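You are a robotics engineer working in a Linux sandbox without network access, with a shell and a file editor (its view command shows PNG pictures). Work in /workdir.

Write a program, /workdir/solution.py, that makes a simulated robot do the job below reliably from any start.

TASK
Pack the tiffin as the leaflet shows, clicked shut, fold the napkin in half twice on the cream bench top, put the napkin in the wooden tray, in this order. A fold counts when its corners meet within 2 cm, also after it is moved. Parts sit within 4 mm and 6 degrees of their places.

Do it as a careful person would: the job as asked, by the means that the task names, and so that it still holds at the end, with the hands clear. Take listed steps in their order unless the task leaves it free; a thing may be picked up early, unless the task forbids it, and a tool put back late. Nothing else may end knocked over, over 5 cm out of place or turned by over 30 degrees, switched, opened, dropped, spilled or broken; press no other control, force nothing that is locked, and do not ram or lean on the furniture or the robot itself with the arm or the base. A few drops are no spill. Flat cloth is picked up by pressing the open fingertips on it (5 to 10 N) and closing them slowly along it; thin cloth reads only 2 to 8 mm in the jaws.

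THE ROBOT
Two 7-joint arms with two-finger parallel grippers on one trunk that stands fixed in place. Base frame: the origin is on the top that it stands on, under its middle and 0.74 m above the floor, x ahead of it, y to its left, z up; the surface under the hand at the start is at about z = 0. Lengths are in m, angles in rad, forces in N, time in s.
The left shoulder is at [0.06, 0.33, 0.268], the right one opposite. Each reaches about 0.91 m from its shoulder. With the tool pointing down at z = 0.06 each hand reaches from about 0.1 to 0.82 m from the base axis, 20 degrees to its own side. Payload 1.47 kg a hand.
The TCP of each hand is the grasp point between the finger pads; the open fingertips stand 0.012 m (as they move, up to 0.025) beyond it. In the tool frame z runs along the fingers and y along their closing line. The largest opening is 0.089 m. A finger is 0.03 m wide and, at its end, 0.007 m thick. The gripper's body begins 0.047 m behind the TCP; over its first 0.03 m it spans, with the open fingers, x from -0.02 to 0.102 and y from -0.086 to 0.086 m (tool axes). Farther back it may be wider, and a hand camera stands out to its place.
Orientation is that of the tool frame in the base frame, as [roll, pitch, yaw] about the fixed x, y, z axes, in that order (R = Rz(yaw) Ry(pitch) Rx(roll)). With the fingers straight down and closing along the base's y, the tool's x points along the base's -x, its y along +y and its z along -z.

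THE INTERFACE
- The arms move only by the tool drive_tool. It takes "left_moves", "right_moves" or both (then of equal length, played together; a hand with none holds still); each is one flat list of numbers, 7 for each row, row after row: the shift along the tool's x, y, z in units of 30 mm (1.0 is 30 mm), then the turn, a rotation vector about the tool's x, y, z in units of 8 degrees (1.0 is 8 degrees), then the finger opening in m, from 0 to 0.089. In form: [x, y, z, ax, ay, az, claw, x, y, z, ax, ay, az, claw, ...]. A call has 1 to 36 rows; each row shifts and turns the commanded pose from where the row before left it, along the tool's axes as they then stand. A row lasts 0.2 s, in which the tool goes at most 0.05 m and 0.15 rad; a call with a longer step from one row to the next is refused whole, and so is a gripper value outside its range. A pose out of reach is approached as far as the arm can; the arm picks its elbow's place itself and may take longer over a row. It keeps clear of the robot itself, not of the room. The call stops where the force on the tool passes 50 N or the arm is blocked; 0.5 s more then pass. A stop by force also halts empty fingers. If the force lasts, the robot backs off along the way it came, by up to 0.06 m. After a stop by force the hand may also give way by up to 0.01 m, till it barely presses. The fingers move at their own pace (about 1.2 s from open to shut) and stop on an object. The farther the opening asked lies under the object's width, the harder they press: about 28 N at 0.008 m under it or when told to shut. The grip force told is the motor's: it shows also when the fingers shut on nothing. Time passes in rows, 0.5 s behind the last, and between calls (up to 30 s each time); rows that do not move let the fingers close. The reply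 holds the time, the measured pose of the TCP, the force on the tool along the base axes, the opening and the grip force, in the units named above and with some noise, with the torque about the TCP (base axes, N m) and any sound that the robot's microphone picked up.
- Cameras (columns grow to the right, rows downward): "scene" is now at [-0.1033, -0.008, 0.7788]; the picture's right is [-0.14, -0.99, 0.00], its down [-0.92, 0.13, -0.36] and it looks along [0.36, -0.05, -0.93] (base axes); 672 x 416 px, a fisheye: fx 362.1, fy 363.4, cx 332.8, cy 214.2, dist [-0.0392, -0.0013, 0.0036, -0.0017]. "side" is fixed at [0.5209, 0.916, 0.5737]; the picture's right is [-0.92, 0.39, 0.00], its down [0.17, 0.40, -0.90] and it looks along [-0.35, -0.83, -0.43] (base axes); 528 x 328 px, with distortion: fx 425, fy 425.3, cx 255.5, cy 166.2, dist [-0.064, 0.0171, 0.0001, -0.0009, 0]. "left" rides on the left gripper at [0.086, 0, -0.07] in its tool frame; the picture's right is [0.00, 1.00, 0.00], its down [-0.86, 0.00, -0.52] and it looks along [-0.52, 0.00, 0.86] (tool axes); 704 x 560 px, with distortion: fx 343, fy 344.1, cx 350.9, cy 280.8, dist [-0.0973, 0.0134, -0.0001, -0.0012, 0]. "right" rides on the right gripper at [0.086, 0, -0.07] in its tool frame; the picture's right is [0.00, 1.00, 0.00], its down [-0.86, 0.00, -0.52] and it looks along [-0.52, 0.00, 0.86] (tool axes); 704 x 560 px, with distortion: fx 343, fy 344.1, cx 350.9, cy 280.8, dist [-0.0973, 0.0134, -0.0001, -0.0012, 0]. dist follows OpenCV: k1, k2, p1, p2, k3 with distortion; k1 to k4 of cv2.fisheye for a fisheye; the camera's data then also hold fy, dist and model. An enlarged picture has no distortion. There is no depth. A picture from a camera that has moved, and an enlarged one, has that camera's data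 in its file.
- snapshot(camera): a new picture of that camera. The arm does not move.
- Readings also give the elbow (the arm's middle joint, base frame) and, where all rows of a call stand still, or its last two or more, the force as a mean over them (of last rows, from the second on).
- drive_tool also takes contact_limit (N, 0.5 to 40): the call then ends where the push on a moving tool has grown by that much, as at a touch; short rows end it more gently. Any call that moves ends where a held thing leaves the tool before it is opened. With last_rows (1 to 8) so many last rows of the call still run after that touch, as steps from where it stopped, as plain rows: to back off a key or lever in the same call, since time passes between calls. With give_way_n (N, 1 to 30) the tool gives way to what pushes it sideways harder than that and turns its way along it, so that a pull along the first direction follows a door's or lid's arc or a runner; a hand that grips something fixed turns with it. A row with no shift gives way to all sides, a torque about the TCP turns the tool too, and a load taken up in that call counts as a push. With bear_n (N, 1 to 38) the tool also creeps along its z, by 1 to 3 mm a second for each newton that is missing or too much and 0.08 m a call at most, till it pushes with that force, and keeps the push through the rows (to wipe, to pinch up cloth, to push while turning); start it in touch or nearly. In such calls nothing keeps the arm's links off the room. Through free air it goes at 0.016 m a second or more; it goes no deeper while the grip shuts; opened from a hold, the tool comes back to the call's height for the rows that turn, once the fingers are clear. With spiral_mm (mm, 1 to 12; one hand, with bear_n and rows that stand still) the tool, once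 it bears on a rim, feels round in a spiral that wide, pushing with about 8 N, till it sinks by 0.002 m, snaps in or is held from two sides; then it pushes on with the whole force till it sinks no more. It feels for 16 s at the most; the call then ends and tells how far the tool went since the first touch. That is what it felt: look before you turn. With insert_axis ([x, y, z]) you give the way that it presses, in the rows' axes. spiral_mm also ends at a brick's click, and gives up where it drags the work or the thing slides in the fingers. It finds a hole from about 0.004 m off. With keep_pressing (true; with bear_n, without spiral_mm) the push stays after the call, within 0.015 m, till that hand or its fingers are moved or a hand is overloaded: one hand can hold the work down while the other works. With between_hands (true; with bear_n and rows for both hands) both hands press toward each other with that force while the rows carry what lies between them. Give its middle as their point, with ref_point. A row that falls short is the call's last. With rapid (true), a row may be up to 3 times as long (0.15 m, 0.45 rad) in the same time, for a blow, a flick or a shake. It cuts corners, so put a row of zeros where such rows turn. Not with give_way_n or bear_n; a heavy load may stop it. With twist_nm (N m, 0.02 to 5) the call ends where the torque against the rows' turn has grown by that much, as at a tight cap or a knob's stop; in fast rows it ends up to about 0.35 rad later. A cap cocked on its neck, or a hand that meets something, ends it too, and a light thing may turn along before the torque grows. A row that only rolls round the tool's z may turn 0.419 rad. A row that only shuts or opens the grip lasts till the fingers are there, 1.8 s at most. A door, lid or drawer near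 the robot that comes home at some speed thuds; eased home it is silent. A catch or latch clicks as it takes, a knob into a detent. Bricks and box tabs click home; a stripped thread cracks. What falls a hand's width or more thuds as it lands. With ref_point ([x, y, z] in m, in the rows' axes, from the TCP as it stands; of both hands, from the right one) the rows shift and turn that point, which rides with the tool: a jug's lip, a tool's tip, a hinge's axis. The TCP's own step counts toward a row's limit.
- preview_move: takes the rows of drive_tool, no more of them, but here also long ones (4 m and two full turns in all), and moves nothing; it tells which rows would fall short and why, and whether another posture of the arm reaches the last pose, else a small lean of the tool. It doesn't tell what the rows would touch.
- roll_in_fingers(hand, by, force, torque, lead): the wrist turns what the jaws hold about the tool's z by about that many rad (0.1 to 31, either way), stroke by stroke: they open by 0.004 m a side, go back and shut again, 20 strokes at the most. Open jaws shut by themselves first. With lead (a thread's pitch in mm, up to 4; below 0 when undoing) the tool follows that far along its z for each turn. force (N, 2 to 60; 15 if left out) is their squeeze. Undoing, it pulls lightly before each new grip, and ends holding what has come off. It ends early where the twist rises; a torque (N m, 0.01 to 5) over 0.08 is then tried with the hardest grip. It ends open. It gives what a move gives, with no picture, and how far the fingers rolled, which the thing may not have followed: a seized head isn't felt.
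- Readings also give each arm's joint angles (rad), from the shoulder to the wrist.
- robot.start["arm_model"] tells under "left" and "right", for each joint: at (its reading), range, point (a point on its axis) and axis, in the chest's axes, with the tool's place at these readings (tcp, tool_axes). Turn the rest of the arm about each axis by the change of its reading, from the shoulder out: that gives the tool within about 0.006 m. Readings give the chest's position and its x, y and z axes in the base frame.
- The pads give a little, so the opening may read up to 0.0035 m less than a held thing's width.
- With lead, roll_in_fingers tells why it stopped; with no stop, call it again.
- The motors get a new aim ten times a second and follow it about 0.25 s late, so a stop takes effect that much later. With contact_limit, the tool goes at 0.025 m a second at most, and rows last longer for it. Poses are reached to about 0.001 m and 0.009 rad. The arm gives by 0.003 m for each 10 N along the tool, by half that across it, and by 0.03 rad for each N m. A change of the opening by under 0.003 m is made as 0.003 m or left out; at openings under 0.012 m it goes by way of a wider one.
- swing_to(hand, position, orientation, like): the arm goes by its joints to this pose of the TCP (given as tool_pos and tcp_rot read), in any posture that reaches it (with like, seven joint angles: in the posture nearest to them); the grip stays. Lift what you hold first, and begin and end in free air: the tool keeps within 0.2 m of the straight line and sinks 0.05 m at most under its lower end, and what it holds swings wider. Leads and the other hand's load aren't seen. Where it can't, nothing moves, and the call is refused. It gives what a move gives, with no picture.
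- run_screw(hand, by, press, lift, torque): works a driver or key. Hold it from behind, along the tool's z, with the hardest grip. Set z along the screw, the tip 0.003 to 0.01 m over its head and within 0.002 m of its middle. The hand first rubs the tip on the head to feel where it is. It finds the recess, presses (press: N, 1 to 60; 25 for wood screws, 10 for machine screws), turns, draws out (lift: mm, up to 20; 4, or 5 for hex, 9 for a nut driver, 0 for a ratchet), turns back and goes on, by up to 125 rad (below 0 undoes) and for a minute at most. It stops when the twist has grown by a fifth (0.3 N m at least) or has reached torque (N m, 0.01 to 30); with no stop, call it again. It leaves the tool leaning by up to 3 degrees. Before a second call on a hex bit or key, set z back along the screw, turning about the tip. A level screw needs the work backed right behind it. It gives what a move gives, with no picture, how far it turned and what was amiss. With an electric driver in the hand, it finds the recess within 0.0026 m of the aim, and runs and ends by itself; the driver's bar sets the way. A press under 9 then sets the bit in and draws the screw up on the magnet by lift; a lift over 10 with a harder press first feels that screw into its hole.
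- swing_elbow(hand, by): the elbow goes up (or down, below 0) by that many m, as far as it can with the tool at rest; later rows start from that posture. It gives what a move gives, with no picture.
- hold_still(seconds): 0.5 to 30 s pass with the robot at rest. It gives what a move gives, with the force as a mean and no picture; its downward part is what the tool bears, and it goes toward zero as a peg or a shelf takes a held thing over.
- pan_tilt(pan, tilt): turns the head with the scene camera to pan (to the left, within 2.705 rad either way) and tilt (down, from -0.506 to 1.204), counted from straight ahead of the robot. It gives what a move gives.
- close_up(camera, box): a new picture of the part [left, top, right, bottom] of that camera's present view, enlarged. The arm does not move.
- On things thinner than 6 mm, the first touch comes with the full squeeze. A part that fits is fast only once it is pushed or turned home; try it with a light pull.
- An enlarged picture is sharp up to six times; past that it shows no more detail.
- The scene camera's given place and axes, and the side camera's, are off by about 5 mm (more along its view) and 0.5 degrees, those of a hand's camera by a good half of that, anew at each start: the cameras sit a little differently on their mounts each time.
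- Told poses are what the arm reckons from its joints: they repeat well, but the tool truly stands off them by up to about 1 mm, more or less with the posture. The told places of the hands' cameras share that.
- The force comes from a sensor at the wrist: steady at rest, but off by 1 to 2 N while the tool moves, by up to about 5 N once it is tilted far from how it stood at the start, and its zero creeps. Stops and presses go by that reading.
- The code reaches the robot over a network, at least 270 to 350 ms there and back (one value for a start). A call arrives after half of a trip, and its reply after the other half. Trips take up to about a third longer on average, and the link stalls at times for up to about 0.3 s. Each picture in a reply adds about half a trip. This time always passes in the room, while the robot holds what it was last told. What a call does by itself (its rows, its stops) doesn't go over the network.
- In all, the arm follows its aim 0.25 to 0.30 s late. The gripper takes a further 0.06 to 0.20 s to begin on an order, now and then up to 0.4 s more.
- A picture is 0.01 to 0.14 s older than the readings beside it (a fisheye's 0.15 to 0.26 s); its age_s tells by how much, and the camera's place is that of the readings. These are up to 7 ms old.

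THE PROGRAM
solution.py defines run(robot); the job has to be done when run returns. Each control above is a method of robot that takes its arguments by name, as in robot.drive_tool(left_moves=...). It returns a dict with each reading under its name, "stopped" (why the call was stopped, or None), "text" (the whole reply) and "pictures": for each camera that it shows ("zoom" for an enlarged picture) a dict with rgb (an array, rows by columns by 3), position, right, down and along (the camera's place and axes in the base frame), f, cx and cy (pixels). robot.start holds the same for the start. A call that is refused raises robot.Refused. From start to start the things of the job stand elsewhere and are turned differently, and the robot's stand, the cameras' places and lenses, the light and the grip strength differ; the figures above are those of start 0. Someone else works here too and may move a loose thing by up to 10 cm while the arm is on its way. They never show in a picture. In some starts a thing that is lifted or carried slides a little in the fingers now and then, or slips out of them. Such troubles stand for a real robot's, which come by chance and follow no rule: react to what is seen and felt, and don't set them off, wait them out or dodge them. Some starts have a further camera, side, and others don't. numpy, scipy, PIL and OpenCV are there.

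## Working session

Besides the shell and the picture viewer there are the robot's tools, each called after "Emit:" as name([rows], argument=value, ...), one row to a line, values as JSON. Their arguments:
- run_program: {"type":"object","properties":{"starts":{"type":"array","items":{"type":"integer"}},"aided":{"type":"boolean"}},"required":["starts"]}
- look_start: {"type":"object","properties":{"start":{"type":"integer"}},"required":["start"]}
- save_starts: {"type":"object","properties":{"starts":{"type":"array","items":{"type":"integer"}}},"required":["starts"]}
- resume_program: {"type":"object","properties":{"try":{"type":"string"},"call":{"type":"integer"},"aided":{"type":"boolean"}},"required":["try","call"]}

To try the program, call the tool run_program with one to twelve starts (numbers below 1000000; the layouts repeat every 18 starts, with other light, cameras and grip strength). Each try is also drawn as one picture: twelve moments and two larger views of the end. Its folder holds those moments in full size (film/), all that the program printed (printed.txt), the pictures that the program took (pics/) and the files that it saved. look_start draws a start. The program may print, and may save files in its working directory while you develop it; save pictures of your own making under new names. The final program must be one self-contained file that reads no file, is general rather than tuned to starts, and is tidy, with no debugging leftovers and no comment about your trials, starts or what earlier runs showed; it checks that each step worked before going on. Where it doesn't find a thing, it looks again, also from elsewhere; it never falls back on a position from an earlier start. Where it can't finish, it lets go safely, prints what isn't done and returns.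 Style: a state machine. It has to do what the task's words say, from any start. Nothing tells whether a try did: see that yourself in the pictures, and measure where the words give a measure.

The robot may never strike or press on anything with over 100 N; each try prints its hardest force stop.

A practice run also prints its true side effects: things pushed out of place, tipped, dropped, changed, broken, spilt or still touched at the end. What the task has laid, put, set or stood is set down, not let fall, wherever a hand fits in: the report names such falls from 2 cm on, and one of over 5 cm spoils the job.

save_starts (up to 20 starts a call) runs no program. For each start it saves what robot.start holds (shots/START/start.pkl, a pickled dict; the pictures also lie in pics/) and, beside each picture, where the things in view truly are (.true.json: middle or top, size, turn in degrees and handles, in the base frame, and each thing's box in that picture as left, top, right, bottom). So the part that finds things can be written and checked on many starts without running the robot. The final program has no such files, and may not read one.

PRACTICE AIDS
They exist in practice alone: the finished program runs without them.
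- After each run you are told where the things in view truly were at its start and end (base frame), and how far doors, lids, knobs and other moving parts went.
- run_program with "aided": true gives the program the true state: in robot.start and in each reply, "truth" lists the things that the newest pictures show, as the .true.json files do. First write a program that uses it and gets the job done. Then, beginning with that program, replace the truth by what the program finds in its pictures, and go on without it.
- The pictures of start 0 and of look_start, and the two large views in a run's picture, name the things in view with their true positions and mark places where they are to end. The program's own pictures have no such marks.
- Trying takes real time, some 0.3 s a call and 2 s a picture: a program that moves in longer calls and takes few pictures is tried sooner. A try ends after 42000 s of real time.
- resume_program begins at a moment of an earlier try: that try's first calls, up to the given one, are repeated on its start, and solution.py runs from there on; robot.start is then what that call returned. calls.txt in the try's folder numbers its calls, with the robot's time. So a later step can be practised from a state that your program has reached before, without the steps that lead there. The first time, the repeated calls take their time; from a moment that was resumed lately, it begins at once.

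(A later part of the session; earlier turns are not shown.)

```bash
cd /workdir && cat src/55_pack.py
```

```text
# ------------------------------------------------------ packing the tiffin

def backed(frame, distance):
    return frame @ shift(-distance * Z)


@dataclass
class Errand:
    """A part to be brought to one of some poses: swung to a place beside that pose, or else carried level."""
    part: object
    hold: Hold
    goals: np.ndarray
    beside: np.ndarray = None
    height: float = None    # at which it is carried, if not over everything

    @property
    def level(self):
        return self.beside is None


class Packer:
    """Picks the parts up and seats them."""

    def __init__(self, mover, eyes, scout):
        self.mover, self.eyes, self.scout, self.room = mover, eyes, scout, mover.room
        self.held = None
        self.tried = {}

    def overhead(self, frames, height=None):
        """The poses raised to this height, or else till they clear everything on the bench."""
        height = height or max(some[2] for tubes in self.room.tubes.values() for some in tubes) + 0.025
        return raised(frames, height - frames[..., 2, 3])

    def lifted(self, errand, place):
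        return self.overhead(place, errand.height) if errand.level else raised(place, 0.05)

    def approach(self, errand, goals):
        """The part's last poses on the way to the goals."""
        if errand.level:
            return [self.overhead(goals, errand.height), goals]
        return [goals @ shift(errand.beside), goals @ shift(errand.beside * Z), goals]

    def plan(self, errand, clearance=0.0):
        """The arm, the grasp and the posture to begin in; None if there is no way."""
        hold, place, ignore = errand.hold, self.scout.places[errand.part.name], [errand.part.name]
        picks, puts = place @ hold.grasps, errand.goals[:, None] @ hold.grasps
        gaps = [self.room.gap(moved_balls(frames, hand_balls(hold.width + slack)), ignore)
                for frames, slack in ((picks, hold.slack), (puts, 0.01))]
        merits = hold.merits + sum(np.where(gap > 0, np.minimum(gap, 0.012), -np.inf) for gap in gaps)
        merits = merits - 0.002 * abs(wrap(yaw_of(puts) - yaw_of(picks))) - 0.0005 * abs(yaw_of(picks))
        ranked = np.argsort(-merits, axis=None)[:np.isfinite(merits).sum()]
        for first in range(0, min(len(ranked), 1500), 300):
            goal, grasp = np.divmod(ranked[first:first + 300], len(picks))
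            ways = [[backed(picks[grasp], 0.08), picks[grasp], self.lifted(errand, place) @ hold.grasps[grasp]],
                    [frames @ hold.grasps[grasp] for frames in self.approach(errand, errand.goals[goal])]
                    + [backed(puts[goal, grasp], 0.05)]]
            choice = self.mover.choose([sum(ways, [])] if errand.level else ways, hold.width + 0.008,
                                       merits[goal, grasp], ignore, clearance)
            if choice:
                return choice[0], hold.grasps[grasp[choice[1]]], choice[2]
        return None

    def take(self, errand, plan=None):
        """Picks the part up in a way that suits the errand. Gives the arm."""
        mover, scout, part, width = self.mover, self.scout, errand.part, errand.hold.width
        plan = plan or self.plan(errand)
        if not plan:
            raise Setback(f'the hands find no way to move the {part.name}')
        arm, grasp, posture = plan
        self.note('plan', arm.name, round(yaw_of(scout.places[part.name] @ grasp) / DEG), np.round(posture, 1))
        mover.rest(mover.other(arm))
        mover.travel(arm, backed(scout.places[part.name] @ grasp, 0.08), posture)
        mover.grip(arm, width + errand.hold.slack)
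        mover.go(arm, backed(scout.confirm(arm, part) @ grasp, 0.04), step=0.02)
        place = scout.confirm(arm, part)
        mover.go(arm, backed(place @ grasp, 0.04))
        mover.feel(arm, place @ grasp, 5, 0.004)
        if apart(arm.pose, place @ grasp) > 0.005:
            raise Setback(f'the fingers met something on the way to the {part.name}')
        mover.grip(arm, max(width - 0.009, 0))
        self.note('grip', arm.width, np.round(1000 * (place_of(arm.pose) - place_of(place @ grasp)), 1), np.round(arm.force, 1))
        if not max(width - 0.004, 0.001) < arm.width < width + 0.003:
            raise Setback(f'the fingers did not get the {part.name}')
        self.grasp(arm, part, place)
        scout.forget(part)
        mover.lift(arm, 0.02, step=0.007)
        mover.go(arm, self.lifted(errand, place) @ inverse(self.held), step=0.02)
        return arm

    def grasp(self, arm, part, frame):
        self.held = inverse(arm.pose) @ frame
        arm.load = moved_balls(self.held, part.balls)

    def measure_held(self, arm, part):
        """Sees how the part sits in the fingers now."""
        frame = arm.pose @ self.held
        view = self.scout.picture_of(arm, part, frame)
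        sighting, merit = best_fit([view], [Sighting(part.shape, frame, part.loose, held=True)], 0.004, step=0.001)
        self.note('held', np.round(1000 * (place_of(sighting.pose) - place_of(frame)), 1), np.round(spin_of(sighting.pose @ inverse(frame)) / DEG, 1), round(float(merit), 2))
        if merit > 0.3:
            self.grasp(arm, part, sighting.pose)

    def carry(self, arm, errand):
        """Brings the held part near the first goal that the arm can follow down. Gives its number."""
        way = [frames @ inverse(self.held) for frames in self.approach(errand, errand.goals)]
        load, arm.load = arm.load, arm.load[:0]
        gaps, postures = self.mover.plan(arm, [arm.aim] * errand.level + way, arm.width + 0.008,
                                         posture=arm.joints if errand.level else None)
        arm.load = load
        merits = np.minimum(gaps, 0.012) - 0.002 * abs(wrap(yaw_of(way[0]) - yaw_of(arm.aim)))
        best = best_of(gaps, merits, f'the arm cannot bring the {errand.part.name} there')
        if errand.level:
            self.mover.go(arm, way[0][best], step=0.03)
        else:
            self.mover.travel(arm, way[0][best], postures[best])
        return best

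    def let_go(self, arm):
        self.mover.grip(arm, min(max(arm.width + 0.01, 0.012), OPEN))
        arm.load, self.held = arm.load[:0], None
        self.mover.go(arm, backed(arm.aim, 0.05), step=0.015)

    def set_down(self, errand, plan=None):
        """Moves the part to one of the errand's goals on the board. Gives that pose."""
        arm = self.take(errand, plan)
        goal = errand.goals[self.carry(arm, errand)]
        self.measure_held(arm, errand.part)
        self.mover.go(arm, raised(goal, 0.015) @ inverse(self.held), step=0.015)
        self.mover.feel(arm, raised(goal, -0.004) @ inverse(self.held), 3)
        self.note('down', mm(place_of(arm.pose @ self.held) - place_of(goal)))
        self.let_go(arm)
        return goal

    def on_board(self, yaws):
        x, y, yaw = choices((0.03, -0.03, 0.09), (-0.05, 0.03), yaws)
        return self.room.board @ upright(vector(x, y, BOARD_TOP), yaw)

    def stand_handle(self):
        """Sets the lying handle on the board so steeply that it tips onto its bar, or first where that can be done."""
        errand = Errand(HANDLE, HANDLE.by_legs(), self.on_board(ROUND[::2]) @ shift(0.004 * Z) @ turn(X, 25 * DEG),
                        vector(0, 0.02, 0.04))
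        plan = self.plan(errand)
        if not plan:
            errand = Errand(HANDLE, HANDLE.by_end(), self.on_board(np.arange(0, 181, 30) * DEG) @ LYING, 0.04 * Y)
        self.scout.search([HANDLE], place_of(self.set_down(errand, plan)))

    def seats(self, part):
        middle = part.seat.copy()
        if part.base in self.scout.seated:
            middle[:2] = self.scout.seated[part.base][:2, 3]
        return upright(middle, part.symmetry)

    def errand(self, part):
        return Errand(part, part.hold(), self.scout.carrier @ self.seats(part), part.beside)

    def line_up(self, arm, part):
        """Brings the held part over its seat, as both are seen now. Gives the seat."""
        mover, scout = self.mover, self.scout
        for _ in range(3):
            errand = self.errand(part)
            seat = self.tried[part.name] = self.seats(part)[self.carry(arm, errand)]
            if errand.level:
                mover.go(arm, arm.aim @ shift(-0.04 * X))
            if scout.check_carrier(arm):
                self.measure_held(arm, part)
                way = self.approach(errand, scout.carrier @ seat)[:-1]
                mover.go(arm, *[frame @ inverse(self.held) for frame in way], step=0.015)
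                return seat
            mover.lift(arm, 0.1)
            scout.seek_carrier([self.eyes.look(arm.name)], *(place_of(scout.carrier) + side for side in (-0.2, 0.2)))
        raise Setback('the carrier is not to be seen')

    def sight_base(self, arm, part, goal):
        """The part's goal, set right by a close look at what it goes on."""
        base = NAMED[part.base]
        guess = raised(goal, base.seat[2] - part.seat[2])
        self.mover.go(arm, raised(goal, 0.035 if part.is_lid else 0.06) @ inverse(self.held), step=0.015)
        frame = self.scout.match(base, [self.scout.picture_of(arm, base, guess)], [guess], 0.006)
        self.measure_held(arm, part)
        self.note('confirm', base, frame, self.scout.last, None if frame is None else np.round(1000 * (place_of(frame) - place_of(goal)), 1))
        return goal if frame is None else shift((place_of(frame) - place_of(goal))[:2]) @ goal

    def lower(self, arm, part, goal):
        """Lowers the tool to the goal, and feels for the fit if the part lands on a rim. Tells whether it got there."""
        mover = self.mover
        off = lambda: np.round(1000 * (place_of(arm.pose) - place_of(goal)), 1)
        over = SLOT_TOP if part is SPOON else 0.014
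        if not mover.feel(arm, raised(goal, over), 6, 0.005):
            self.note('hover', off())
            mover.line_up(arm, goal)
            mover.feel(arm, raised(arm.aim, -over - 0.004), 4)
        self.note('touch', off(), np.round(arm.force, 1), mover.heard)
        if arm.pose[2, 3] > goal[2, 3] + over + 0.005:
            raise Setback(f'the {part.name} met something on its way down')
        for search in ({}, {'spiral_mm': 3}, {'spiral_mm': 6}):
            if arm.pose[2, 3] > goal[2, 3] + 0.0025:
                mover.rows({arm: [(arm.aim, arm.opening)] * 5}, bear_n=5, insert_axis=(-arm.aim[2, :3]).tolist(), **search)
                self.note('borne', search, off(), np.round(arm.force, 1), mover.heard)
        if arm.pose[2, 3] > goal[2, 3] + 0.004:
            return False
        if part.is_lid and norm(place_of(arm.pose - goal)[:2]) > 0.0015:
            mover.go(arm, raised(goal, 0.002), step=0.001)
            self.note('centred', off())
        return True

    def snap(self, arm, lid, frame):
        """Presses the lid shut with the lowest edge of the fingertips. Tells whether it clicked."""
        self.mover.grip(arm, 0.014)
        edge = shift(np.clip(arm.aim[2, 0] / 10, -0.006, 0.006) * X)
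        top = by_tips(shift(apply(frame, lid.height * Z)) @ turn_of(arm.aim) @ edge, 0.014)
        self.mover.go(arm, raised(top, 0.008), step=0.015)
        self.mover.line_up(arm, top)
        self.mover.feel(arm, raised(arm.aim, -0.013), 3)
        self.note('top', np.round(1000 * (place_of(arm.pose) - place_of(top)), 1))
        return self.mover.push(arm, 0.02)

    def pack(self, part):
        """Takes the part to its seat, and sees that it sits there."""
        mover, scout = self.mover, self.scout
        if part.name not in scout.places and part.name in self.tried:
            scout.find_carrier_again(mover.left)
            if scout.check_seat(mover.left, part, self.tried[part.name]):
                return
        if part.name not in scout.places:
            scout.find_spoon() if part is SPOON else scout.search([part])
        for _ in range(4):
            if part is HANDLE and scout.places[part.name][2, 2] < 0.9:
                self.stand_handle()
        arm = self.take(self.errand(part))
        seat = self.line_up(arm, part)
        goal = self.sight_base(arm, part, scout.carrier @ seat) if part.base else scout.carrier @ seat
        home = self.lower(arm, part, goal @ inverse(self.held))
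        if part is HANDLE:
            home = mover.push(arm, arm.opening)
        goal = arm.pose @ self.held
        self.let_go(arm)
        if home and part.is_lid:
            home = self.snap(arm, part, goal)
        mover.go(arm, self.overhead(arm.aim))
        if not (scout.check_seat(arm, part, seat) and home):
            raise Setback(f'the {part.name} does not sit in its place')

    def park(self):
        """Carries the tiffin to the board, turned so that a hand can put the spoon in."""
        scout, start, seat = self.scout, self.scout.carrier, self.scout.seated['handle']
        x, y, yaw = choices((0.07, 0.02), (0.04, -0.01), ROUND)
        sites = self.room.board @ upright(vector(x, y, BOARD_TOP), yaw)
        for site in sites[np.argsort(abs(wrap(yaw_of(sites) - yaw_of(start))) - 15 * (x + y))]:
            scout.record_carrier(site)
            suits = 'spoon' in scout.seated or self.plan(self.errand(SPOON), 0.002)
            scout.record_carrier(start)
            scout.record(TIFFIN, start @ seat)
            errand = Errand(TIFFIN, TIFFIN.hold(), site[None] @ seat, height=POST_SHOULDER + 0.03)
            plan = suits and self.plan(errand)
            if plan:
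                self.note('site', mm(place_of(site)), round(yaw_of(site) / DEG))
                return scout.record_carrier(self.set_down(errand, plan) @ inverse(seat))
        raise Setback('the hands find no way to move the tiffin')
```

```bash
cd /workdir && cat src/42_things.py src/50_scout.py
```

```text
# ------------------------------------------------------ the tiffin's parts
# Each has its outline, patches of colour and balls in its own frame, and knows where to guess it in pictures.

@dataclass
class Hold:
    """Ways to hold a part: tool poses in its frame with their merits, and what the jaws read on it."""
    grasps: np.ndarray
    merits: np.ndarray
    width: float
    slack: float = 0.018


@dataclass
class Part:
    """A round part: its size and colours, where its foot belongs in the carrier, and how it is held."""
    name: str
    radius: float
    height: float
    wall: str
    top: str
    seat: np.ndarray
    tips: np.ndarray    # the middle of the fingertips that hold it
    width: float        # what the jaws read on it
    base: str = None    # the part that it is lined up with, if not the carrier
    spread = STANDING
    loose = (0.003, 0.003, 0.001, 0.03, 0.03, 1e-5)
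    symmetry, beside = ROUND, None

    @property
    def is_lid(self):
        return self.name.endswith('lid')

    @property
    def balls(self):
        size = min(self.height / 2, 0.008)
        around = (self.radius - size) * towards(np.linspace(0, 2 * np.pi, int(3 * self.radius / size)))
        layers = [around + z * Z for z in np.linspace(size, self.height - size, int(self.height / size / 1.5))]
        core = min(self.height / 2, self.radius)
        return np.vstack([balls_at(np.vstack(layers), size), [0, 0, core, core]])

    def tubes(self, frame):
        hollow = self.radius - 0.0015 if self.tips[1] else -1
        return [tube(apply(frame, self.height * Z), self.radius, hollow)]

    def shape(self, eye):
        if self.is_lid:
            return can(eye, self.radius, 0 * Z, self.height, 0.0014)
        if self.name != 'cover':
            return can(eye, self.radius, 0.0016 * Z, self.height - 0.0016)
        return np.vstack([circle(self.radius, 0.006 * Z), can(eye, self.width / 2, 0.02 * Z, 0.006)])

    def patches(self, eye):
        around = towards(heading(eye) + np.linspace(-0.6, 0.6, 7))
        wall = np.vstack([self.radius * around + share * self.height * Z for share in (0.4, 0.65)])
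        top = self.height * Z + self.radius * np.vstack([share * around for share in (-0.2, 0.2, 0.6)])
        shows_wall = self.wall and norm(eye[:2]) - self.radius > 0.2 * eye[2]
        return [(top, self.top), (wall, self.wall)][:1 + bool(shows_wall)]

    def guesses(self, views, room, low, high):
        rim = BOARD_TOP / 2 + (0.006 if self.name == 'cover' else self.height)
        middles = distinct([middle for view in views for middle in find_circles(view, low, high, rim, [self.radius], 7)])
        return [shift(room.on_ground(middle)) for middle in middles]

    def hold(self):
        """A tin by its rim, the others across their middle."""
        sides, pitches = ((0, np.pi), (0,)) if self.tips[1] else ((0,), (0, -10, 10, -20))
        yaw, side, pitch = choices(ROUND, sides, np.array(pitches) * DEG)
        grasps = turn(Z, yaw) @ shift(self.tips) @ pointing(side, pitch)
        return Hold(by_tips(grasps, self.width), -0.03 * abs(pitch), self.width)


class Handle:
    """The origin lies in the middle of the bar's underside; x runs along the bar and z into the loop."""
    name, seat, base, is_lid = 'handle', POST_SHOULDER * Z, None, False
    spread, loose = (0.005, 0.005, 0.002, 0.06, 0.06, 0.05), (0.003, 0.003, 0.003, 0.08, 0.05, 0.05)
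    symmetry, beside = np.array([0, np.pi]), None
    bend = towards(np.linspace(0, np.pi / 2, 5))[:, :2] * 0.01 + (LOOP_HALF - 0.01, LOOP_TOP - 0.01)
    half = np.vstack([(LOOP_HALF, 0.018), (LOOP_HALF, 0.022), bend, np.c_[[0.02, 0.014, 0.008, 0.003], [LOOP_TOP] * 4]])
    loop = np.insert(np.vstack([half, half[::-1] * [-1, 1]]), 1, 0, axis=1)
    balls = np.vstack([balls_at(vector(np.linspace(-0.053, 0.053, 12), 0, BAR_HALF[2]), 0.009),
                       balls_at(loop, LOOP_RADIUS)])

    def tubes(self, frame):
        return [tube(ball[:3] + ball[3] * Z, ball[3], height=0.03)
                for ball in moved_balls(frame, self.balls[[0, 2, 4, 7, 9, 11, 13, 16, 19, 22, 25, 28, 31]])]

    def shape(self, eye):
        return np.vstack([block(eye, BAR_HALF[2] * Z, BAR_HALF), rod(eye, self.loop, LOOP_RADIUS)])

    def patches(self, eye):
        return [(self.balls[:12, :3], 'black'), (self.loop, 'black')]

    def guesses(self, views, room, low, high):
        """Lying or standing, also with one end on the board."""
        def pattern(x, y):
            beyond = np.maximum(abs(x) - BAR_HALF[0], abs(y) - 0.007)
            return np.where(beyond < 0, 1.0, -1.0) * ((beyond < 0) | (beyond > 0.012))

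        for view in views:
            for _, bar in find_pattern(*colour_map(view, 'black', low, high, 0.014, 0.002), pattern, 0.085,
                                       np.arange(0, 180, 5) * DEG, 2):
                for frame, posture, aside in product((bar, bar @ turn(Z, np.pi)), (LYING, np.eye(4)), (0, 0.01)):
                    ends = np.array([room.on_ground(apply(frame, (end * BAR_HALF[0], aside, 0))) for end in (-1, 1)])
                    slope = turn(Y, (ends[0, 2] - ends[1, 2]) / (2 * BAR_HALF[0]))
                    yield upright(ends.mean(0), yaw_of(frame)) @ slope @ posture

    def hold(self):
        """Standing, by the top of its loop, with the fingertips just over the bar."""
        grasps = shift(0.013 * Z) @ pointing(self.symmetry)
        return Hold(by_tips(grasps, 2 * LOOP_RADIUS), np.zeros(2), 2 * LOOP_RADIUS, 0.022)

    def by_end(self):
        """Lying, by one end of its bar."""
        end, side, lean = choices((1, -1), (0, np.pi), np.arange(-45, 46, 15) * DEG)
        tips = vector(end * 0.056, 0.0095 * abs(np.sin(lean)) - 0.0045, BAR_HALF[2])
        grasps = shift(tips) @ turn(X, -np.pi / 2) @ pointing(side, lean)
        return Hold(by_tips(grasps, 2 * BAR_HALF[2]), -0.015 * abs(lean), 2 * BAR_HALF[2], 0.016)

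    def by_legs(self):
        """Lying, across both legs of its loop, with the camera on the loop's side."""
        pitch, width = np.array([90, 84]) * DEG, 2 * (LOOP_HALF + LOOP_RADIUS)
        grasps = shift(0.028 * Z) @ pointing(-np.pi / 2, pitch) @ shift(0.004 * Z)
        return Hold(by_tips(grasps, width), np.array([0, -0.005]), width, OPEN - width)


class Tiffin(Handle):
    """The closed tiffin, known and held by its handle."""
    name = 'carrier'

    def tubes(self, frame):
        return super().tubes(frame) + [tube(place_of(frame), 0.058)]


class Spoon:
    """The origin is the end of the stem; z runs to the bowl and x into its dome."""
    name, seat, base, is_lid = 'spoon', SLOT + 0.004 * Z, None, False
    spread, loose = (0.005, 0.005, 0.001, 0.02, 0.02, 0.2), (0.001, 0.003, 0.003, 0.05, 0.005, 0.01)
    symmetry, beside = np.array([np.pi]), vector(-0.025, 0, 0.042)
    balls = np.vstack([balls_at(np.outer(np.arange(0.006, 0.08, 0.01), Z), 0.006), [0, 0, BOWL[2], 0.0135]])

    def tubes(self, frame):
        return [tube(apply(frame, 0.032 * Z), 0.015), tube(apply(frame, BOWL + 0.014 * Z), 0.014)]

    def shape(self, eye):
        rise, angles = np.linspace(0.036, 0.078, 15), np.linspace(0, 2 * np.pi, 33)
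        ray = unit((eye - BOWL) / BOWL_SIZE)
        aside = unit(np.cross(ray, Z))
        contour = BOWL_SIZE * (np.outer(np.cos(angles), aside) + np.outer(np.sin(angles), np.cross(ray, aside)))
        dome = lines(BOWL + contour, np.gradient(contour, axis=0))[contour[:, 0] > 0]
        rim = BOWL_SIZE * vector(0, np.cos(angles), np.sin(angles))
        rim = lines(BOWL + rim, np.gradient(rim, axis=0))[(eye[0] < 0) | (rim @ ray > 0)]
        stem = [lines(vector(-0.0011 * side * np.sign(eye[0] * eye[1]), side * (0.0065 - 0.019 * rise), rise), Z)
                for side in (1, -1)]
        return np.vstack([dome, rim, *stem])

    def patches(self, eye):
        return [(BOWL + 0.004 * np.array([X, X + Y, X - Y, X + Z, X - Z]), 'steel')]

    def hold(self):
        """By the flats of its stem, from the side."""
        yaw, pitch = choices((np.pi / 2, -np.pi / 2), np.array([55, 45, 65]) * DEG)
        grasps = shift(0.057 * Z) @ pointing(yaw, pitch) @ shift(0.009 * Z)
        return Hold(by_tips(grasps, 0), -0.01 * abs(pitch - 55 * DEG), 0.002, 0.016)


def tin(colour, top, level):
    return Part(colour + ' tin', TIN_RADIUS, 0.04, colour, top, (0.005 + level * TIN_PITCH) * Z,
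                vector(0, 0.0405, 0.025), 0.006)


HANDLE, TIFFIN, SPOON = Handle(), Tiffin(), Spoon()
PARTS = [tin('yellow', 'yellow', 0), tin('green', 'pale', 1), tin('red', 'pale', 2),
         Part('salt pot', 0.018, 0.036, 'blue', 'pale', SALT_RING + 0.004 * Z, 0.02 * Z, 0.036),
         Part('pickle pot', 0.018, 0.025, None, 'red', 0.081 * Z, 0.011 * Z, 0.0345, 'red tin'),
         Part('salt lid', 0.021, 0.013, None, 'blue', SALT_RING + 0.031 * Z, 0.003 * Z, 0.0416, 'salt pot'),
         Part('pickle lid', 0.021, 0.013, None, 'orange', 0.097 * Z, 0.003 * Z, 0.0416, 'pickle pot'),
         Part('cover', 0.043, 0.026, None, 'pale', 0.113 * Z, 0.016 * Z, 0.0192), HANDLE, SPOON]
NAMED = {part.name: part for part in PARTS}


# ------------------------------------------------- keeping track of things

class Scout:
    """Finds the things, remembers where they are and tells the room about them."""

    def __init__(self, mover, eyes):
        self.mover, self.eyes, self.room = mover, eyes, mover.room
        self.carrier = None
        self.places, self.seated = {}, {}

    def record(self, part, frame):
        self.places[part.name], self.room.tubes[part.name] = frame, part.tubes(frame)

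    def forget(self, part):
        self.places.pop(part.name, None)
        self.room.tubes.pop(part.name, None)

    def record_carrier(self, frame):
        own = [(0.008 * Z, 0.058), (SALT_RING + 0.012 * Z, 0.023), (SLOT + SLOT_TOP * Z, 0.012)]
        own += [(post + POST_TOP * Z, POST_RADIUS) for post in POSTS]
        self.carrier, self.room.tubes['carrier'] = frame, [tube(apply(frame, top), radius) for top, radius in own]
        for name, seat in self.seated.items():
            self.room.tubes['carrier'] += NAMED[name].tubes(frame @ seat)

    def stack(self):
        return max((part.seat[2] + part.height for part in PARTS[:3] if part.name in self.seated), default=0.0)

    def survey(self, attempt):
        """Finds the board, the tray, the leaflet and the carrier; each attempt looks from elsewhere."""
        mover, room, aside = self.mover, self.room, 0.06 * attempt * (-1) ** attempt
        if not attempt:
            mover.drive({arm: [raised(arm.aim, 0.1)] for arm in mover.arms})
        mover.rest(mover.right)
        mover.travel(mover.left, shift(abs(aside) * (Z * 0.3 - X)) @ REST['left'])
        mover.call('pan_tilt', pan=2 * aside, tilt=1.1)
        views = [self.eyes.look(camera) for camera in ('scene', 'left', 'right')]
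        found = {'board': find_slab(views, board_shape, 'board', BOARD_HALF, BOARD_TOP),
                 'tray': find_slab(views, tray_shape, 'wood', (TRAY_HALF, TRAY_HALF), TRAY_TOP),
                 'leaflet': find_leaflet(views)}
        self.note('survey', [round(float(merit), 2) for _, merit in found.values()])
        for name, (sighting, merit) in found.items():
            if merit < 0.2:
                raise Setback(f'the {name} is not to be seen')
            fit(views[1:], [sighting], 0.005)
            setattr(room, name, sighting.pose)
        room.front = apply(room.leaflet, LEAFLET_LENGTH * np.sin(LEAFLET_LEAN) * X)[0] + 0.02
        room.right = min(-0.44, room.tray[1, 3] - 0.18)
        self.seek_carrier(views, (0.1, room.tray[1, 3]), (room.leaflet[0, 3], room.board[1, 3]))

    def seek_carrier(self, views, low, high):
        sighting, merit = find_carrier(views, self.room, self.stack(), low, high)
        self.note('carrier', round(float(merit), 2))
        if merit < (0.2 if len(views) > 1 else 0.3):
            raise Setback('the carrier is not to be seen')
        self.record_carrier(sighting.pose)

    def sight_carrier(self):
        return Sighting(partial(carrier_shape, stack=self.stack()), self.carrier, STANDING)

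    def find_carrier_again(self, arm):
        """Looks for the carrier far around its last place, and then closely."""
        middle = place_of(self.carrier)
        for reach, distance in ((0.17, 0.4), (0.03, 0.3)):
            view = self.eyes.look_at(arm, middle + 0.04 * Z, reach + 0.09, distance, yaw=yaw_of(arm.pose) + 0.7)
            self.seek_carrier([view], middle - reach - 0.07, middle + reach + 0.07)
            middle = place_of(self.carrier)

    def calibrate(self, arm, yaws):
        """Learns how the hand's camera sits on its mount, from pictures of the carrier from several sides."""
        views = [self.eyes.look_at(arm, place_of(self.carrier) + 0.05 * Z, 0.11, distance, lean * DEG, yaw * DEG)
                 for yaw, distance, lean in zip(yaws, (0.26, 0.33, 0.26), (25, 8, 25))]
        alone = [best_fit([view], [self.sight_carrier()], 0.016)[0] for view in views]
        effects = np.vstack([np.c_[np.eye(2), -view.carrier[:2, :2]] for view in views])
        rough = np.linalg.lstsq(effects, np.ravel([one.pose[:2, 3] for one in alone]), rcond=0.05)[0]
        sighting, mount = alone[1], self.eyes.mounts[arm.name] + [*rough[2:], 0, 0, 0, 0]
        sighting.pose[:2, 3] = rough[:2]
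        for reach in (0.004, 0.0025):
            mount = fit(views, [sighting], reach, mount)
        self.note('mount', mm(rough[2:]), mm(mount), [round(float(sighting.score([view])), 2) for view in views])
        if min(sighting.score([view]) for view in views) < 0.4:
            raise Setback('the pictures of the carrier do not agree')
        self.eyes.mounts[arm.name] = mount
        self.record_carrier(sighting.pose)

    def match(self, part, views, frames, reach, spread=None, coloured=0.15):
        """The part's pose near one of these, if the pictures show it there."""
        def colours(guess):
            return colour_share(views, guess.pose, part.patches)

        guesses = [Sighting(part.shape, frame, spread or part.spread) for frame in frames]
        sighting, merit = best_fit(views, guesses, reach, colours, max(0.001, reach / 8))
        self.last = sighting and (round(float(merit - colours(sighting)), 2), round(float(colours(sighting)), 2))
        if sighting and colours(sighting) > coloured and merit - colours(sighting) > 0.42:
            return sighting.pose
        return None

    def search(self, parts, first=None):
        """Looks for these loose parts from ever more places, around the given point first."""
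        arm, views = self.mover.left, []
        board, carrier = place_of(self.room.board), place_of(self.carrier)
        first = board - 0.05 * X if first is None else first
        stations = [(first, -70), (first, 20), (first, 90), (carrier, 60),
                    (carrier, -60), (board * [0.5, 1, 1], 0), (carrier * [0.5, 1, 1], 0), (board + 0.12 * Y, -120)]
        for i, (point, yaw) in enumerate(stations):
            self.eyes.aim(arm, point, 0.4, 18 * DEG, yaw * DEG)
            views.append(self.eyes.look(arm.name))
            low, high = np.maximum(point - 0.33, BENCH[0]), np.minimum(point + 0.33, BENCH[1])
            for part in parts if i >= 2 else ():
                if part.name not in self.places:
                    frames = [frame for frame in part.guesses(views[-3:], self.room, low, high)
                              if self.room.free_top(place_of(frame), ['board', 'tray']) > 0.004]
                    frame = self.match(part, views[-3:], frames, 0.01, coloured=0.55)
                    self.note('find', part, frame, self.last)
                    if frame is not None:
                        self.record(part, frame)
            if all(part.name in self.places for part in parts):
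                return
        raise Setback(f'the {next(part.name for part in parts if part.name not in self.places)} is not to be seen')

    def find_spoon(self):
        """Looks for the spoon in the holder, which stands in one of two corners of the board."""
        for aside, side in product((130, 60, 200), (0, np.pi)):
            holder = self.room.board @ turn(Z, side) @ shift(HOLDER)
            frames = [holder @ turn(Z, yaw) for yaw in (0, np.pi)]
            self.room.tubes['spoon'] = SPOON.tubes(holder)
            view = self.eyes.look_at(self.mover.left, apply(holder, 0.06 * Z), 0.07, 0.25, 35 * DEG,
                                     yaw_of(holder) + aside * DEG)
            frame = self.match(SPOON, [view], frames, 0.014)
            self.note('find', SPOON, frame, self.last)
            if frame is not None:
                return self.record(SPOON, frame)
        raise Setback('the spoon is not to be seen')

    def picture_of(self, arm, part, frame):
        balls = moved_balls(frame, part.balls)
        middle = balls[:, :3].mean(0)
        return self.eyes.close_up(arm.name, middle, (norm(balls[:, :3] - middle) + balls[:, 3]).max() + 0.02)

    def confirm(self, arm, part):
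        """Makes sure that the part still stands where it was seen, and measures it anew."""
        old = self.places[part.name]
        frame = self.match(part, [self.picture_of(arm, part, old)], [old], 0.008)
        self.note('confirm', part, frame, self.last)
        if frame is None:
            self.forget(part)
            raise Setback(f'the {part.name} is no longer where it was')
        self.record(part, frame)
        return frame

    def check_carrier(self, arm):
        """Measures the carrier anew. Tells whether it still stands about where it did."""
        view = self.eyes.close_up(arm.name, place_of(self.carrier) + 0.06 * Z, 0.115)
        sighting, merit = best_fit([view], [self.sight_carrier()], 0.006)
        self.note('check', sighting.pose, round(float(merit), 2))
        if merit > 0.35:
            self.record_carrier(sighting.pose)
        return merit > 0.35

    def check_seat(self, arm, part, seat):
        """Tells whether the part sits in this seat of the carrier. If it is near it, its place is noted."""
        self.forget(part)
        if not self.check_carrier(arm):
            self.find_carrier_again(arm)
        home = self.carrier @ seat
        frame = self.match(part, [self.picture_of(arm, part, home)], [home], 0.008, STANDING if part is HANDLE else part.loose)
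        self.note('seat', part, frame, self.last, None if frame is None else mm(place_of(inverse(home) @ frame)))
        if frame is None:
            return False
        astray = apart(frame, self.carrier @ shift(part.seat))
        if astray > (0.006 if part is HANDLE else 0.0033) or frame[2, 2] < np.cos(6 * DEG):
            self.seated.pop(part.base if part.is_lid else None, None)
            self.record_carrier(self.carrier)
            self.record(part, frame)
            return False
        self.seated[part.name] = inverse(self.carrier) @ frame
        self.record_carrier(self.carrier)
        return True
```

```bash
cd /workdir && cat src/25_shapes.py src/35_eyes.py dev/x_common.py dev/x_pack.py dev/res.sh dev/e_pack.py; cut -c1-220 runs/083_start1/log.txt
```

```text
# ------------------------------------------------------ the things' shapes

LEAFLET_HALF, LEAFLET_LENGTH, LEAFLET_LEAN, LEAFLET_TOP = 0.21, 0.3, 30 * DEG, 0.266
TRAY_HALF, TRAY_WALL, TRAY_TOP, TRAY_FLOOR = 0.113, 0.008, 0.022, 0.005
BOARD_HALF, BOARD_TOP = np.array([0.17, 0.125]), 0.009
POSTS, POST_RADIUS, POST_SHOULDER, POST_TOP = vector([0.0507, -0.0507], 0), 0.0048, 0.142, 0.153
SALT_RING, SLOT, SLOT_TOP = vector(0, -0.0785), vector(0.0744, 0), 0.035
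TIN_RADIUS, TIN_PITCH = 0.043, 0.036
BAR_HALF, LOOP_HALF, LOOP_TOP, LOOP_RADIUS = np.array([0.061, 0.009, 0.0058]), 0.035, 0.036, 0.0044
LYING = shift(0.01 * Z) @ turn(X, 99 * DEG)
BOWL, BOWL_SIZE, HOLDER = 0.093 * Z, np.array([0.0104, 0.0135, 0.0135]), vector(-0.1475, 0.095, 0.013)
STANDING = 0.005, 0.005, 1e-5, 1e-5, 1e-5, 0.05

# Hue (middle and spread, degrees), then the ranges of saturation and brightness, beside the bench's white.
COLOURS = {'yellow': (42, 14, 0.45, 1, 0.1, 9), 'green': (110, 54, 0.25, 1, 0.05, 9), 'red': (3, 22, 0.3, 1, 0.1, 9),
           'blue': (218, 24, 0.22, 1, 0.05, 9), 'orange': (22, 12, 0.3, 1, 0.3, 9), 'pale': (0, 180, 0, 0.22, 0.3, 9),
           'black': (0, 180, 0, 1, 0, 0.4), 'steel': (0, 180, 0, 0.4, 0.25, 9),
           'board': (50, 8, 0.28, 0.75, 0.4, 9), 'wood': (31, 9, 0.33, 0.72, 0.25, 9)}


def has_colour(colours, white, name):
    hue, spread, dull, vivid, dark, bright = COLOURS[name]
    hsv = cv2.cvtColor((colours / white).astype(np.float32).reshape(-1, 1, 3), cv2.COLOR_RGB2HSV)
    h, s, v = np.moveaxis(hsv.reshape(colours.shape), -1, 0)
    return (abs(wrap((h - hue) * DEG)) <= spread * DEG) & (s >= dull) & (s <= vivid) & (v >= dark) & (v <= bright)


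def leaflet_shape(eye):
    """The sheet's edges and its printed frame; the origin is the middle of its foot, x runs behind it."""
    up = vector(np.sin(LEAFLET_LEAN), 0, np.cos(LEAFLET_LEAN))
    rows = [lines(np.outer(np.linspace(-0.2, 0.2, 30), Y) + rise * up, Y) for rise in (0, 0.097, 0.1845, 0.2715, 0.3)]
    columns = [lines(np.outer(np.linspace(low, 0.27, 20), up) + aside * Y, up)
               for aside, low in ((-0.21, 0.01), (-0.101, 0.1), (0, 0.1), (0.101, 0.01), (0.21, 0.01))]
    return np.vstack(rows + columns) + [0, 0, 0.004, 0, 0, 0, 0]


def straight_sides(half_x, half_y, height):
    outline = rectangle(height * Z, half_x, half_y, 40)
    return outline[(abs(outline[:, 0]) < half_x - 0.02) | (abs(outline[:, 1]) < half_y - 0.02)]


def board_shape(eye):
    return straight_sides(*BOARD_HALF, BOARD_TOP)


def tray_shape(eye):
    return straight_sides(TRAY_HALF, TRAY_HALF, TRAY_TOP)


def carrier_shape(eye, stack=0.0):
    """The carrier, with tins up to this height. These have some play, and so they count less."""
    mouth = SLOT + SLOT_TOP * Z
    found = [circle(0.058, 0.004 * Z), circle(0.023, SALT_RING + 0.011 * Z, 0.4 if stack else 1),
             rectangle(mouth, 0.0055, 0.011, 5), rectangle(mouth, 0.0017, 0.007, 4)]
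    for post in POSTS:
        flanks = rod(eye, post + np.outer(np.linspace(0.015, POST_SHOULDER - 0.003, 25), Z), POST_RADIUS)
        flanks[:, 6] = np.clip(4 * norm((eye - post)[:2]) / eye[2] - 0.2, 0, 1)
        found += [flanks, circle(POST_RADIUS, post + POST_SHOULDER * Z, 1.5), circle(0.0018, post + POST_TOP * Z)]
    if stack:
        return np.vstack([unscreened(eye, np.vstack(found), TIN_RADIUS, 0 * Z, stack),
                          can(eye, TIN_RADIUS, 0.008 * Z, stack - 0.008) * [1, 1, 1, 1, 1, 1, 0.4]])
    return np.vstack(found + [circle(0.045, 0.007 * Z), circle(0.0405, 0.007 * Z), circle(0.0194, SALT_RING + 0.011 * Z)])

def bench_colour(view):
    """The colour of the brighter, nearly colourless half of the picture."""
    colours = view.rgb[::4, ::4].reshape(-1, 3).astype(float)
    colours = colours[colours.min(1) > 0.6 * colours.max(1)]
    return np.median(colours[colours.sum(1) >= np.median(colours.sum(1))], axis=0)


class Eyes:
    """Takes pictures, and knows how each camera sits on its mount and tints what it sees."""

    def __init__(self, mover):
        self.mover = mover
        self.mounts = {name: np.zeros(6) for name in ('left', 'right', 'scene')}
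        self.whites = {}
        self.plain = {name: self.view(name, mover.robot.start['pictures'][name]) for name in ('left', 'right')}

    def carrier(self, camera):
        return {'left': self.mover.left.pose, 'right': self.mover.right.pose, 'scene': np.eye(4)}[camera]

    def view(self, camera, picture):
        arms = self.mover.left, self.mover.right
        cover = [MAST[:3]] + [arm.body()[:-len(arm.load) or None] for arm in arms]
        load = np.vstack([moved_balls(arm.pose, arm.load) for arm in arms])
        view = View(picture, self.carrier(camera), self.mounts[camera], np.vstack(cover), load)
        view.white = self.whites.setdefault(camera, bench_colour(view))
        return view

    def look(self, camera):
        self.plain[camera] = self.view(camera, self.mover.call('snapshot', camera=camera)['pictures'][camera])
        return self.plain[camera]

    def close_up(self, camera, point, radius):
        """An enlarged picture of the ball around this point."""
        plain = self.plain[camera]
        point = apply(plain.carrier @ inverse(self.carrier(camera)), point)
        size = np.array(plain.rgb.shape[1::-1])
        half = np.clip(radius * plain.scale(point), 45, size.min() / 2 - 1)
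        middle = np.clip(plain.project(point), half, size - half)
        box = [int(value) for value in (*(middle - half), *(middle + half))]
        return self.view(camera, self.mover.call('close_up', camera=camera, box=box)['pictures']['zoom'])

    def aim(self, arm, point, distance=0.3, lean=10 * DEG, yaw=None):
        """Brings the hand's camera over the point, and the other arm out of the way."""
        self.mover.rest(self.mover.other(arm))
        yaw = yaw_of(arm.pose) if yaw is None else yaw
        farther, aside = choices((0, 0.06, 0.12), np.arange(-180, 180, 20) * DEG)
        goals = viewing(point, yaw + aside, distance + farther, lean)
        gaps, postures = self.mover.plan(arm, [goals], arm.opening)
        best = best_of(gaps, np.minimum(gaps, 0.02) - 0.01 * abs(aside) - 0.2 * farther, 'the camera cannot get there')
        self.mover.travel(arm, goals[best], postures[best])

    def look_at(self, arm, point, radius, *manner, **more):
        self.aim(arm, point, *manner, **more)
        return self.close_up(arm.name, point, radius)

import os
np.set_printoptions(precision=3, suppress=True, linewidth=200)
class Spy:
    def __init__(self, m, robot):
        self.t = {t['name']: t for t in robot.start.get('truth', [])}; self.m = m; call = m.call; self.n = 0
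        def spy(control, **kw):
            try: r = call(control, **kw)
            except Setback as why: print('REFUSED', str(why)[:250], file=open('log.txt', 'a')); raise
            self.n += 1
            for t in r.get('truth', []): self.t[t['name']] = t
            if 'time_s' in r: self.time = r['time_s']
            self.text = r['text']
            return r
        m.call = spy
    def corners(self, cam='scene'):
        self.m.call('snapshot', camera=cam); return np.array(self.t['napkin']['own_corners'])
def spread(c): return norm(c[:, None] - c).max()
def mm(x): return np.round(np.array(x) * 1000).astype(int).tolist()
START = int(os.getcwd().split('start')[-1]) if 'start' in os.getcwd() else 0
def room_from_truth(room, t, packed=True):
    k = t['tiffin carrier']; C = upright([*k['centre'][:2], 0], k['yaw']*DEG) @ shift([-0.011, 0.022, 0])
    f = lambda x, y: tuple(apply(C, [x, y, 0])[:2])
    T = lambda x, y, r, z: tube((*f(x, y), z), r)
    room.tubes['carrier'] = [T(0, 0, 0.058, 0.008), T(0, -0.0785, 0.023, 0.012), T(0.0744, 0, 0.013, 0.037), T(0.0507, 0, 0.007, 0.155), T(-0.0507, 0, 0.007, 0.155)]
    room.tubes['tiffin'] = [T(0, 0, 0.06, 0.185), T(0, -0.0785, 0.023, 0.045), T(0.0744, 0, 0.015, 0.125)]
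    k = t['napkin tray']; room.tray = upright([*k['top'][:2], 0], k['yaw']*DEG)
    k = t.get('yellow chopping board', {'centre': [0.35, 0.475] if t.get('tiffin spoon', {'centre': [1]})['centre'][0] > 0.18 else [0.3, 0.525], 'yaw': -90}); room.board = upright([*k['centre'][:2], 0], (k['yaw']+90)*DEG)
    k = t['leaflet']; room.leaflet = upright([*k['centre'][:2], 0], (k['yaw']+90)*DEG) @ shift([-0.0965, 0, 0])
    room.right = min(-0.44, room.tray[1, 3] - 0.18); room.front = t['cream bench top']['top'][0] + 0.38
    return C
def why(m, arm, goals, width, ignore=(), partner=NOBODY):
    goals = in_pieces([goals], 0.1, 0.6)[0]; out = []
    for swing in (0, 1, -1):
        joints = arm.seeds(goals[0][None], swing)
        for n, g in enumerate(goals):
            joints, ok = arm.solve(g[None], joints)
            if not ok[0]: out.append(f'ik@{n}/{len(goals)} {np.round(joints[0], 1)}'); break
            column, upper, fore, _, hand = arm.balls(joints[0], width); links = np.vstack([upper, fore])
            terms = dict(hand=m.room.gap(hand, ignore), links=m.room.gap(links) - 0.01, self=ball_gap(hand, np.vstack([column, upper, MAST])) - 0.012, mast=ball_gap(links, MAST) - 0.015, fore=ball_gap(fore, column) + 0.01, partner=ball_gap(np.vstack([links, hand]), partner) - 0.016)
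            k = min(terms, key=terms.get)
            if terms[k] < 0: out.append(f'{k}{mm(terms[k])}@{n}/{len(goals)}'); break
        else: return 'ok'
    return ','.join(out)
def setup(robot):
    m = Mover(robot); s = Spy(m, robot); e = Eyes(m); f = Folder(m, e)
    room_from_truth(m.room, s.t)
    def note(*a):
        c = s.corners() if a[0] in ('back', 'over', 'done', 'done2', 'hung', 'done3') else None
        if c is not None:
            c = apply(inverse(f.sheet), c)
            if a[0] in ('hung', 'done3'): c = c - c.mean(0)
        print(*a, *([] if c is None else [str(mm(c)).replace(' ', '')]), *([mm(spread(c))] if a[0] in ('done2', 'done3') else []), end='\n' if a[0] in ('done', 'done2', 'done3') else '; ')
        return c
    f.note = note
    return m, s, e, f

import pickle, traceback, time
def setup2(robot):
    m = Mover(robot); s = Spy(m, robot); e = Eyes(m); k = Scout(m, e); p = Packer(m, e, k)
    log = open('log.txt', 'a')
    def true_carrier():
        t = s.t['tiffin carrier']; return upright([*t['centre'][:2], t['foot_top_z'][0]], t['yaw'] * DEG) @ shift([-0.011, 0.022, 0])
    def note(tag, *a, text=False):
        a = list(a)
        try:
            if tag in ('find', 'confirm', 'seat'):
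                part, frame = a[:2]; t = s.t[{'cover': 'steel cover', 'handle': 'carrying handle', 'spoon': 'tiffin spoon', 'carrier': 'carrying handle'}.get(part.name, part.name)]
                if frame is not None:
                    own = {'handle': 0.0185 * Z, 'carrier': 0.0185 * Z, 'spoon': (0.005, 0, 0.053)}.get(part.name) if part.name in ('handle', 'spoon', 'carrier') else part.height / 2 * Z
                    frame = mm(apply(frame, own) - t['centre'])
                a[:2] = part.name, frame
                if tag == 'seat': a += ['true', mm(apply(inverse(true_carrier()), t['centre']) - part.seat), t['tilt']]
            if tag == 'check': d = inverse(true_carrier()) @ a[0]; a[0] = (mm(place_of(d)[:2]), round(float(yaw_of(d) / DEG), 1))
        except KeyError: a = [x.name if hasattr(x, 'name') else mm(place_of(x)) if getattr(x, 'shape', 0) == (4, 4) else x for x in a]
        print(f'{getattr(s, "time", 0):.0f}', tag, *a, *([s.text[:300].replace('\n', '|')] if text else []), file=log, flush=True)
    k.note = p.note = m.note = note
    return m, s, e, k, p, note
def attempt(m, p, note, name, job, tries=3):
    for i in range(tries):
        try:
            m.heard = ''; job(i); return True
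        except Setback as why:
            note('SETBACK', name, why, m.heard, *([[np.round(a.joints, 2).tolist() for a in m.arms]] if 'way' in str(why) else [])); print('SETBACK', name, str(why)[:60])
            try:
                for arm in m.arms:
                    if len(arm.load) or arm.width < 0.08: p.let_go(arm)
                    if arm.pose[2, 3] < 0.2: m.lift(arm, 0.1)
            except Setback as why: note('recover', why)
    return False
def pack_jobs(m, k, p):
    jobs = [('survey', k.survey), ('carrier', lambda i: k.find_carrier_again(m.left)), ('left', lambda i: k.calibrate(m.left, (-120, 0, 120))), ('right', lambda i: k.calibrate(m.right, (-150, -30, 90))), ('find spoon', lambda i: k.find_spoon()), ('search', lambda i: k.search(PARTS[-2::-1]))]
    return jobs + [(part.name, lambda i, part=part: p.pack(part)) for part in PARTS[:-1]] + [('park', lambda i: p.park()), ('spoon', lambda i: p.pack(SPOON))]
def run_jobs(robot, first='survey', state=None, last=None):
    m, s, e, k, p, note = setup2(robot)
    try:
        if state: restore(m, e, k, state); e.look('left'); e.look('right')
        if state and first not in ('spoon', 'find spoon') and 'resting' not in state and START == 6: k.find_spoon()
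        jobs = pack_jobs(m, k, p); names = [n for n, _ in jobs]
        for name, job in jobs[names.index(first):names.index(last) + 1 if last else None]:
            if not attempt(m, p, note, name, job, 2 if name in ('handle', 'spoon') else 3): break
            note('DONE', name, 'call', s.n); save(m, e, k, p, name.replace(' ', '_'))
    except Exception: print(traceback.format_exc()[-500:])
def save(m, e, k, p, tag):
    pickle.dump(dict(room=m.room.__dict__, mounts=e.mounts, whites=e.whites, carrier=k.carrier, places=k.places, seated=k.seated), open(f'state_{tag}.pkl', 'wb'))
def restore(m, e, k, path):
    d = pickle.load(open(path, 'rb')); m.room.__dict__.update(d['room']); e.mounts, e.whites = d['mounts'], d['whites']; k.carrier, k.places, k.seated = d['carrier'], d['places'], d['seated']
def mend_start(robot):
    import glob, json
    if 'arm_model' in robot.start and 'left' in robot.start.get('pictures', {}): return
    st = dict(pickle.load(open(f'/workdir/shots/{START % 18}/start.pkl', 'rb'))); st.update({k: v for k, v in robot.start.items() if k not in ('pictures', 'truth')})
    st['truth'] = robot.start.get('truth', []); robot.start = st
#!/bin/bash
# res.sh 'START: (run, state, first job, last job)', ...
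cd /workdir; cat > /tmp/e_res.py <<F

CONFIG = {$1}
def run(robot):
    mend_start(robot); r, state, first, *last = CONFIG[START]
    run_jobs(robot, first, f'/workdir/runs/{r:03d}_start{START}/state_{state}.pkl', *last)
F
dev/build.sh dev/x_common.py dev/x_pack.py $2 /tmp/e_res.py; python3 -c "import solution"

def run(robot): run_jobs(robot)
0 plan left 45 [-0.3 -0.8  0.5  2.9  0.6  1.1  0.6]
411 confirm pickle lid [0, 1, -1] (0.85, 1.0)
413 confirm pickle lid [0, 1, -1] (0.78, 1.0)
419 grip 0.0412 [-0.6 -0.1  0.2] [0.2 0.4 0.8]
428 check ([-1, 1], 0.0) 0.49
428 held [ 0.1  1.1 -0.7] [ 0.3 -0.2 -0. ] 0.92
432 held [-0.4 -1.1  0.7] [-0.2  0.2 -0. ] 0.9
432 confirm pickle pot [0, 0, -1] (0.85, 1.0) [  2.1  -1.1 -16. ]
435 hover [-0.1  0.4 14.9]
438 touch [ 0.3 -0.   0.6] [0.4 0.  0.8] 
447 top [ 0.5 -0.1  3.1]
448 push 6 [ 0.7 -0.6  3.8] [-0.5  0.3 -0.7] 
450 push 13 [-0.3 -0.4  8.3] [ 0.3  0.3 -1.2] 
451 push 20 [ 0.3  1.6 12.6] [-0.7  1.4 -2.6] 
453 push 27 [-0.7  2.3 20.7] [ 0.2  0.5 -3.6] 
454 push 33 [-1.4  1.  24.8] [ 0.2  0.4 -5.1] heard: snap
458 check ([-1, 1], 0.5) 0.57
458 seat pickle lid [0, 0, 0] (0.74, 1.0) [3, -2, 0] true [3, 4, 7] 6
458 SETBACK pickle lid the pickle lid does not sit in its place heard: snap
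462 plan left -45 [ 0.9 -0.5 -0.   2.6  0.   0.8  0.1]
467 confirm pickle lid [0, 2, 0] (0.64, 1.0)
469 confirm pickle lid [0, 1, 0] (0.57, 1.0)
474 SETBACK pickle lid the fingers met something on the way to the pickle lid  [[0.86, -0.29, 0.03, 2.7, 0.02, 0.57, 0.08], [-0.01, -0.6, -0.0, 1.8, 0.01, 1.42, -0.01]]
479 SETBACK pickle lid the hands find no way to move the pickle lid  [[0.84, -0.53, 0.04, 2.42, 0.03, 1.08, 0.07], [-0.01, -0.6, -0.0, 1.8, 0.01, 1.42, -0.01]]
```

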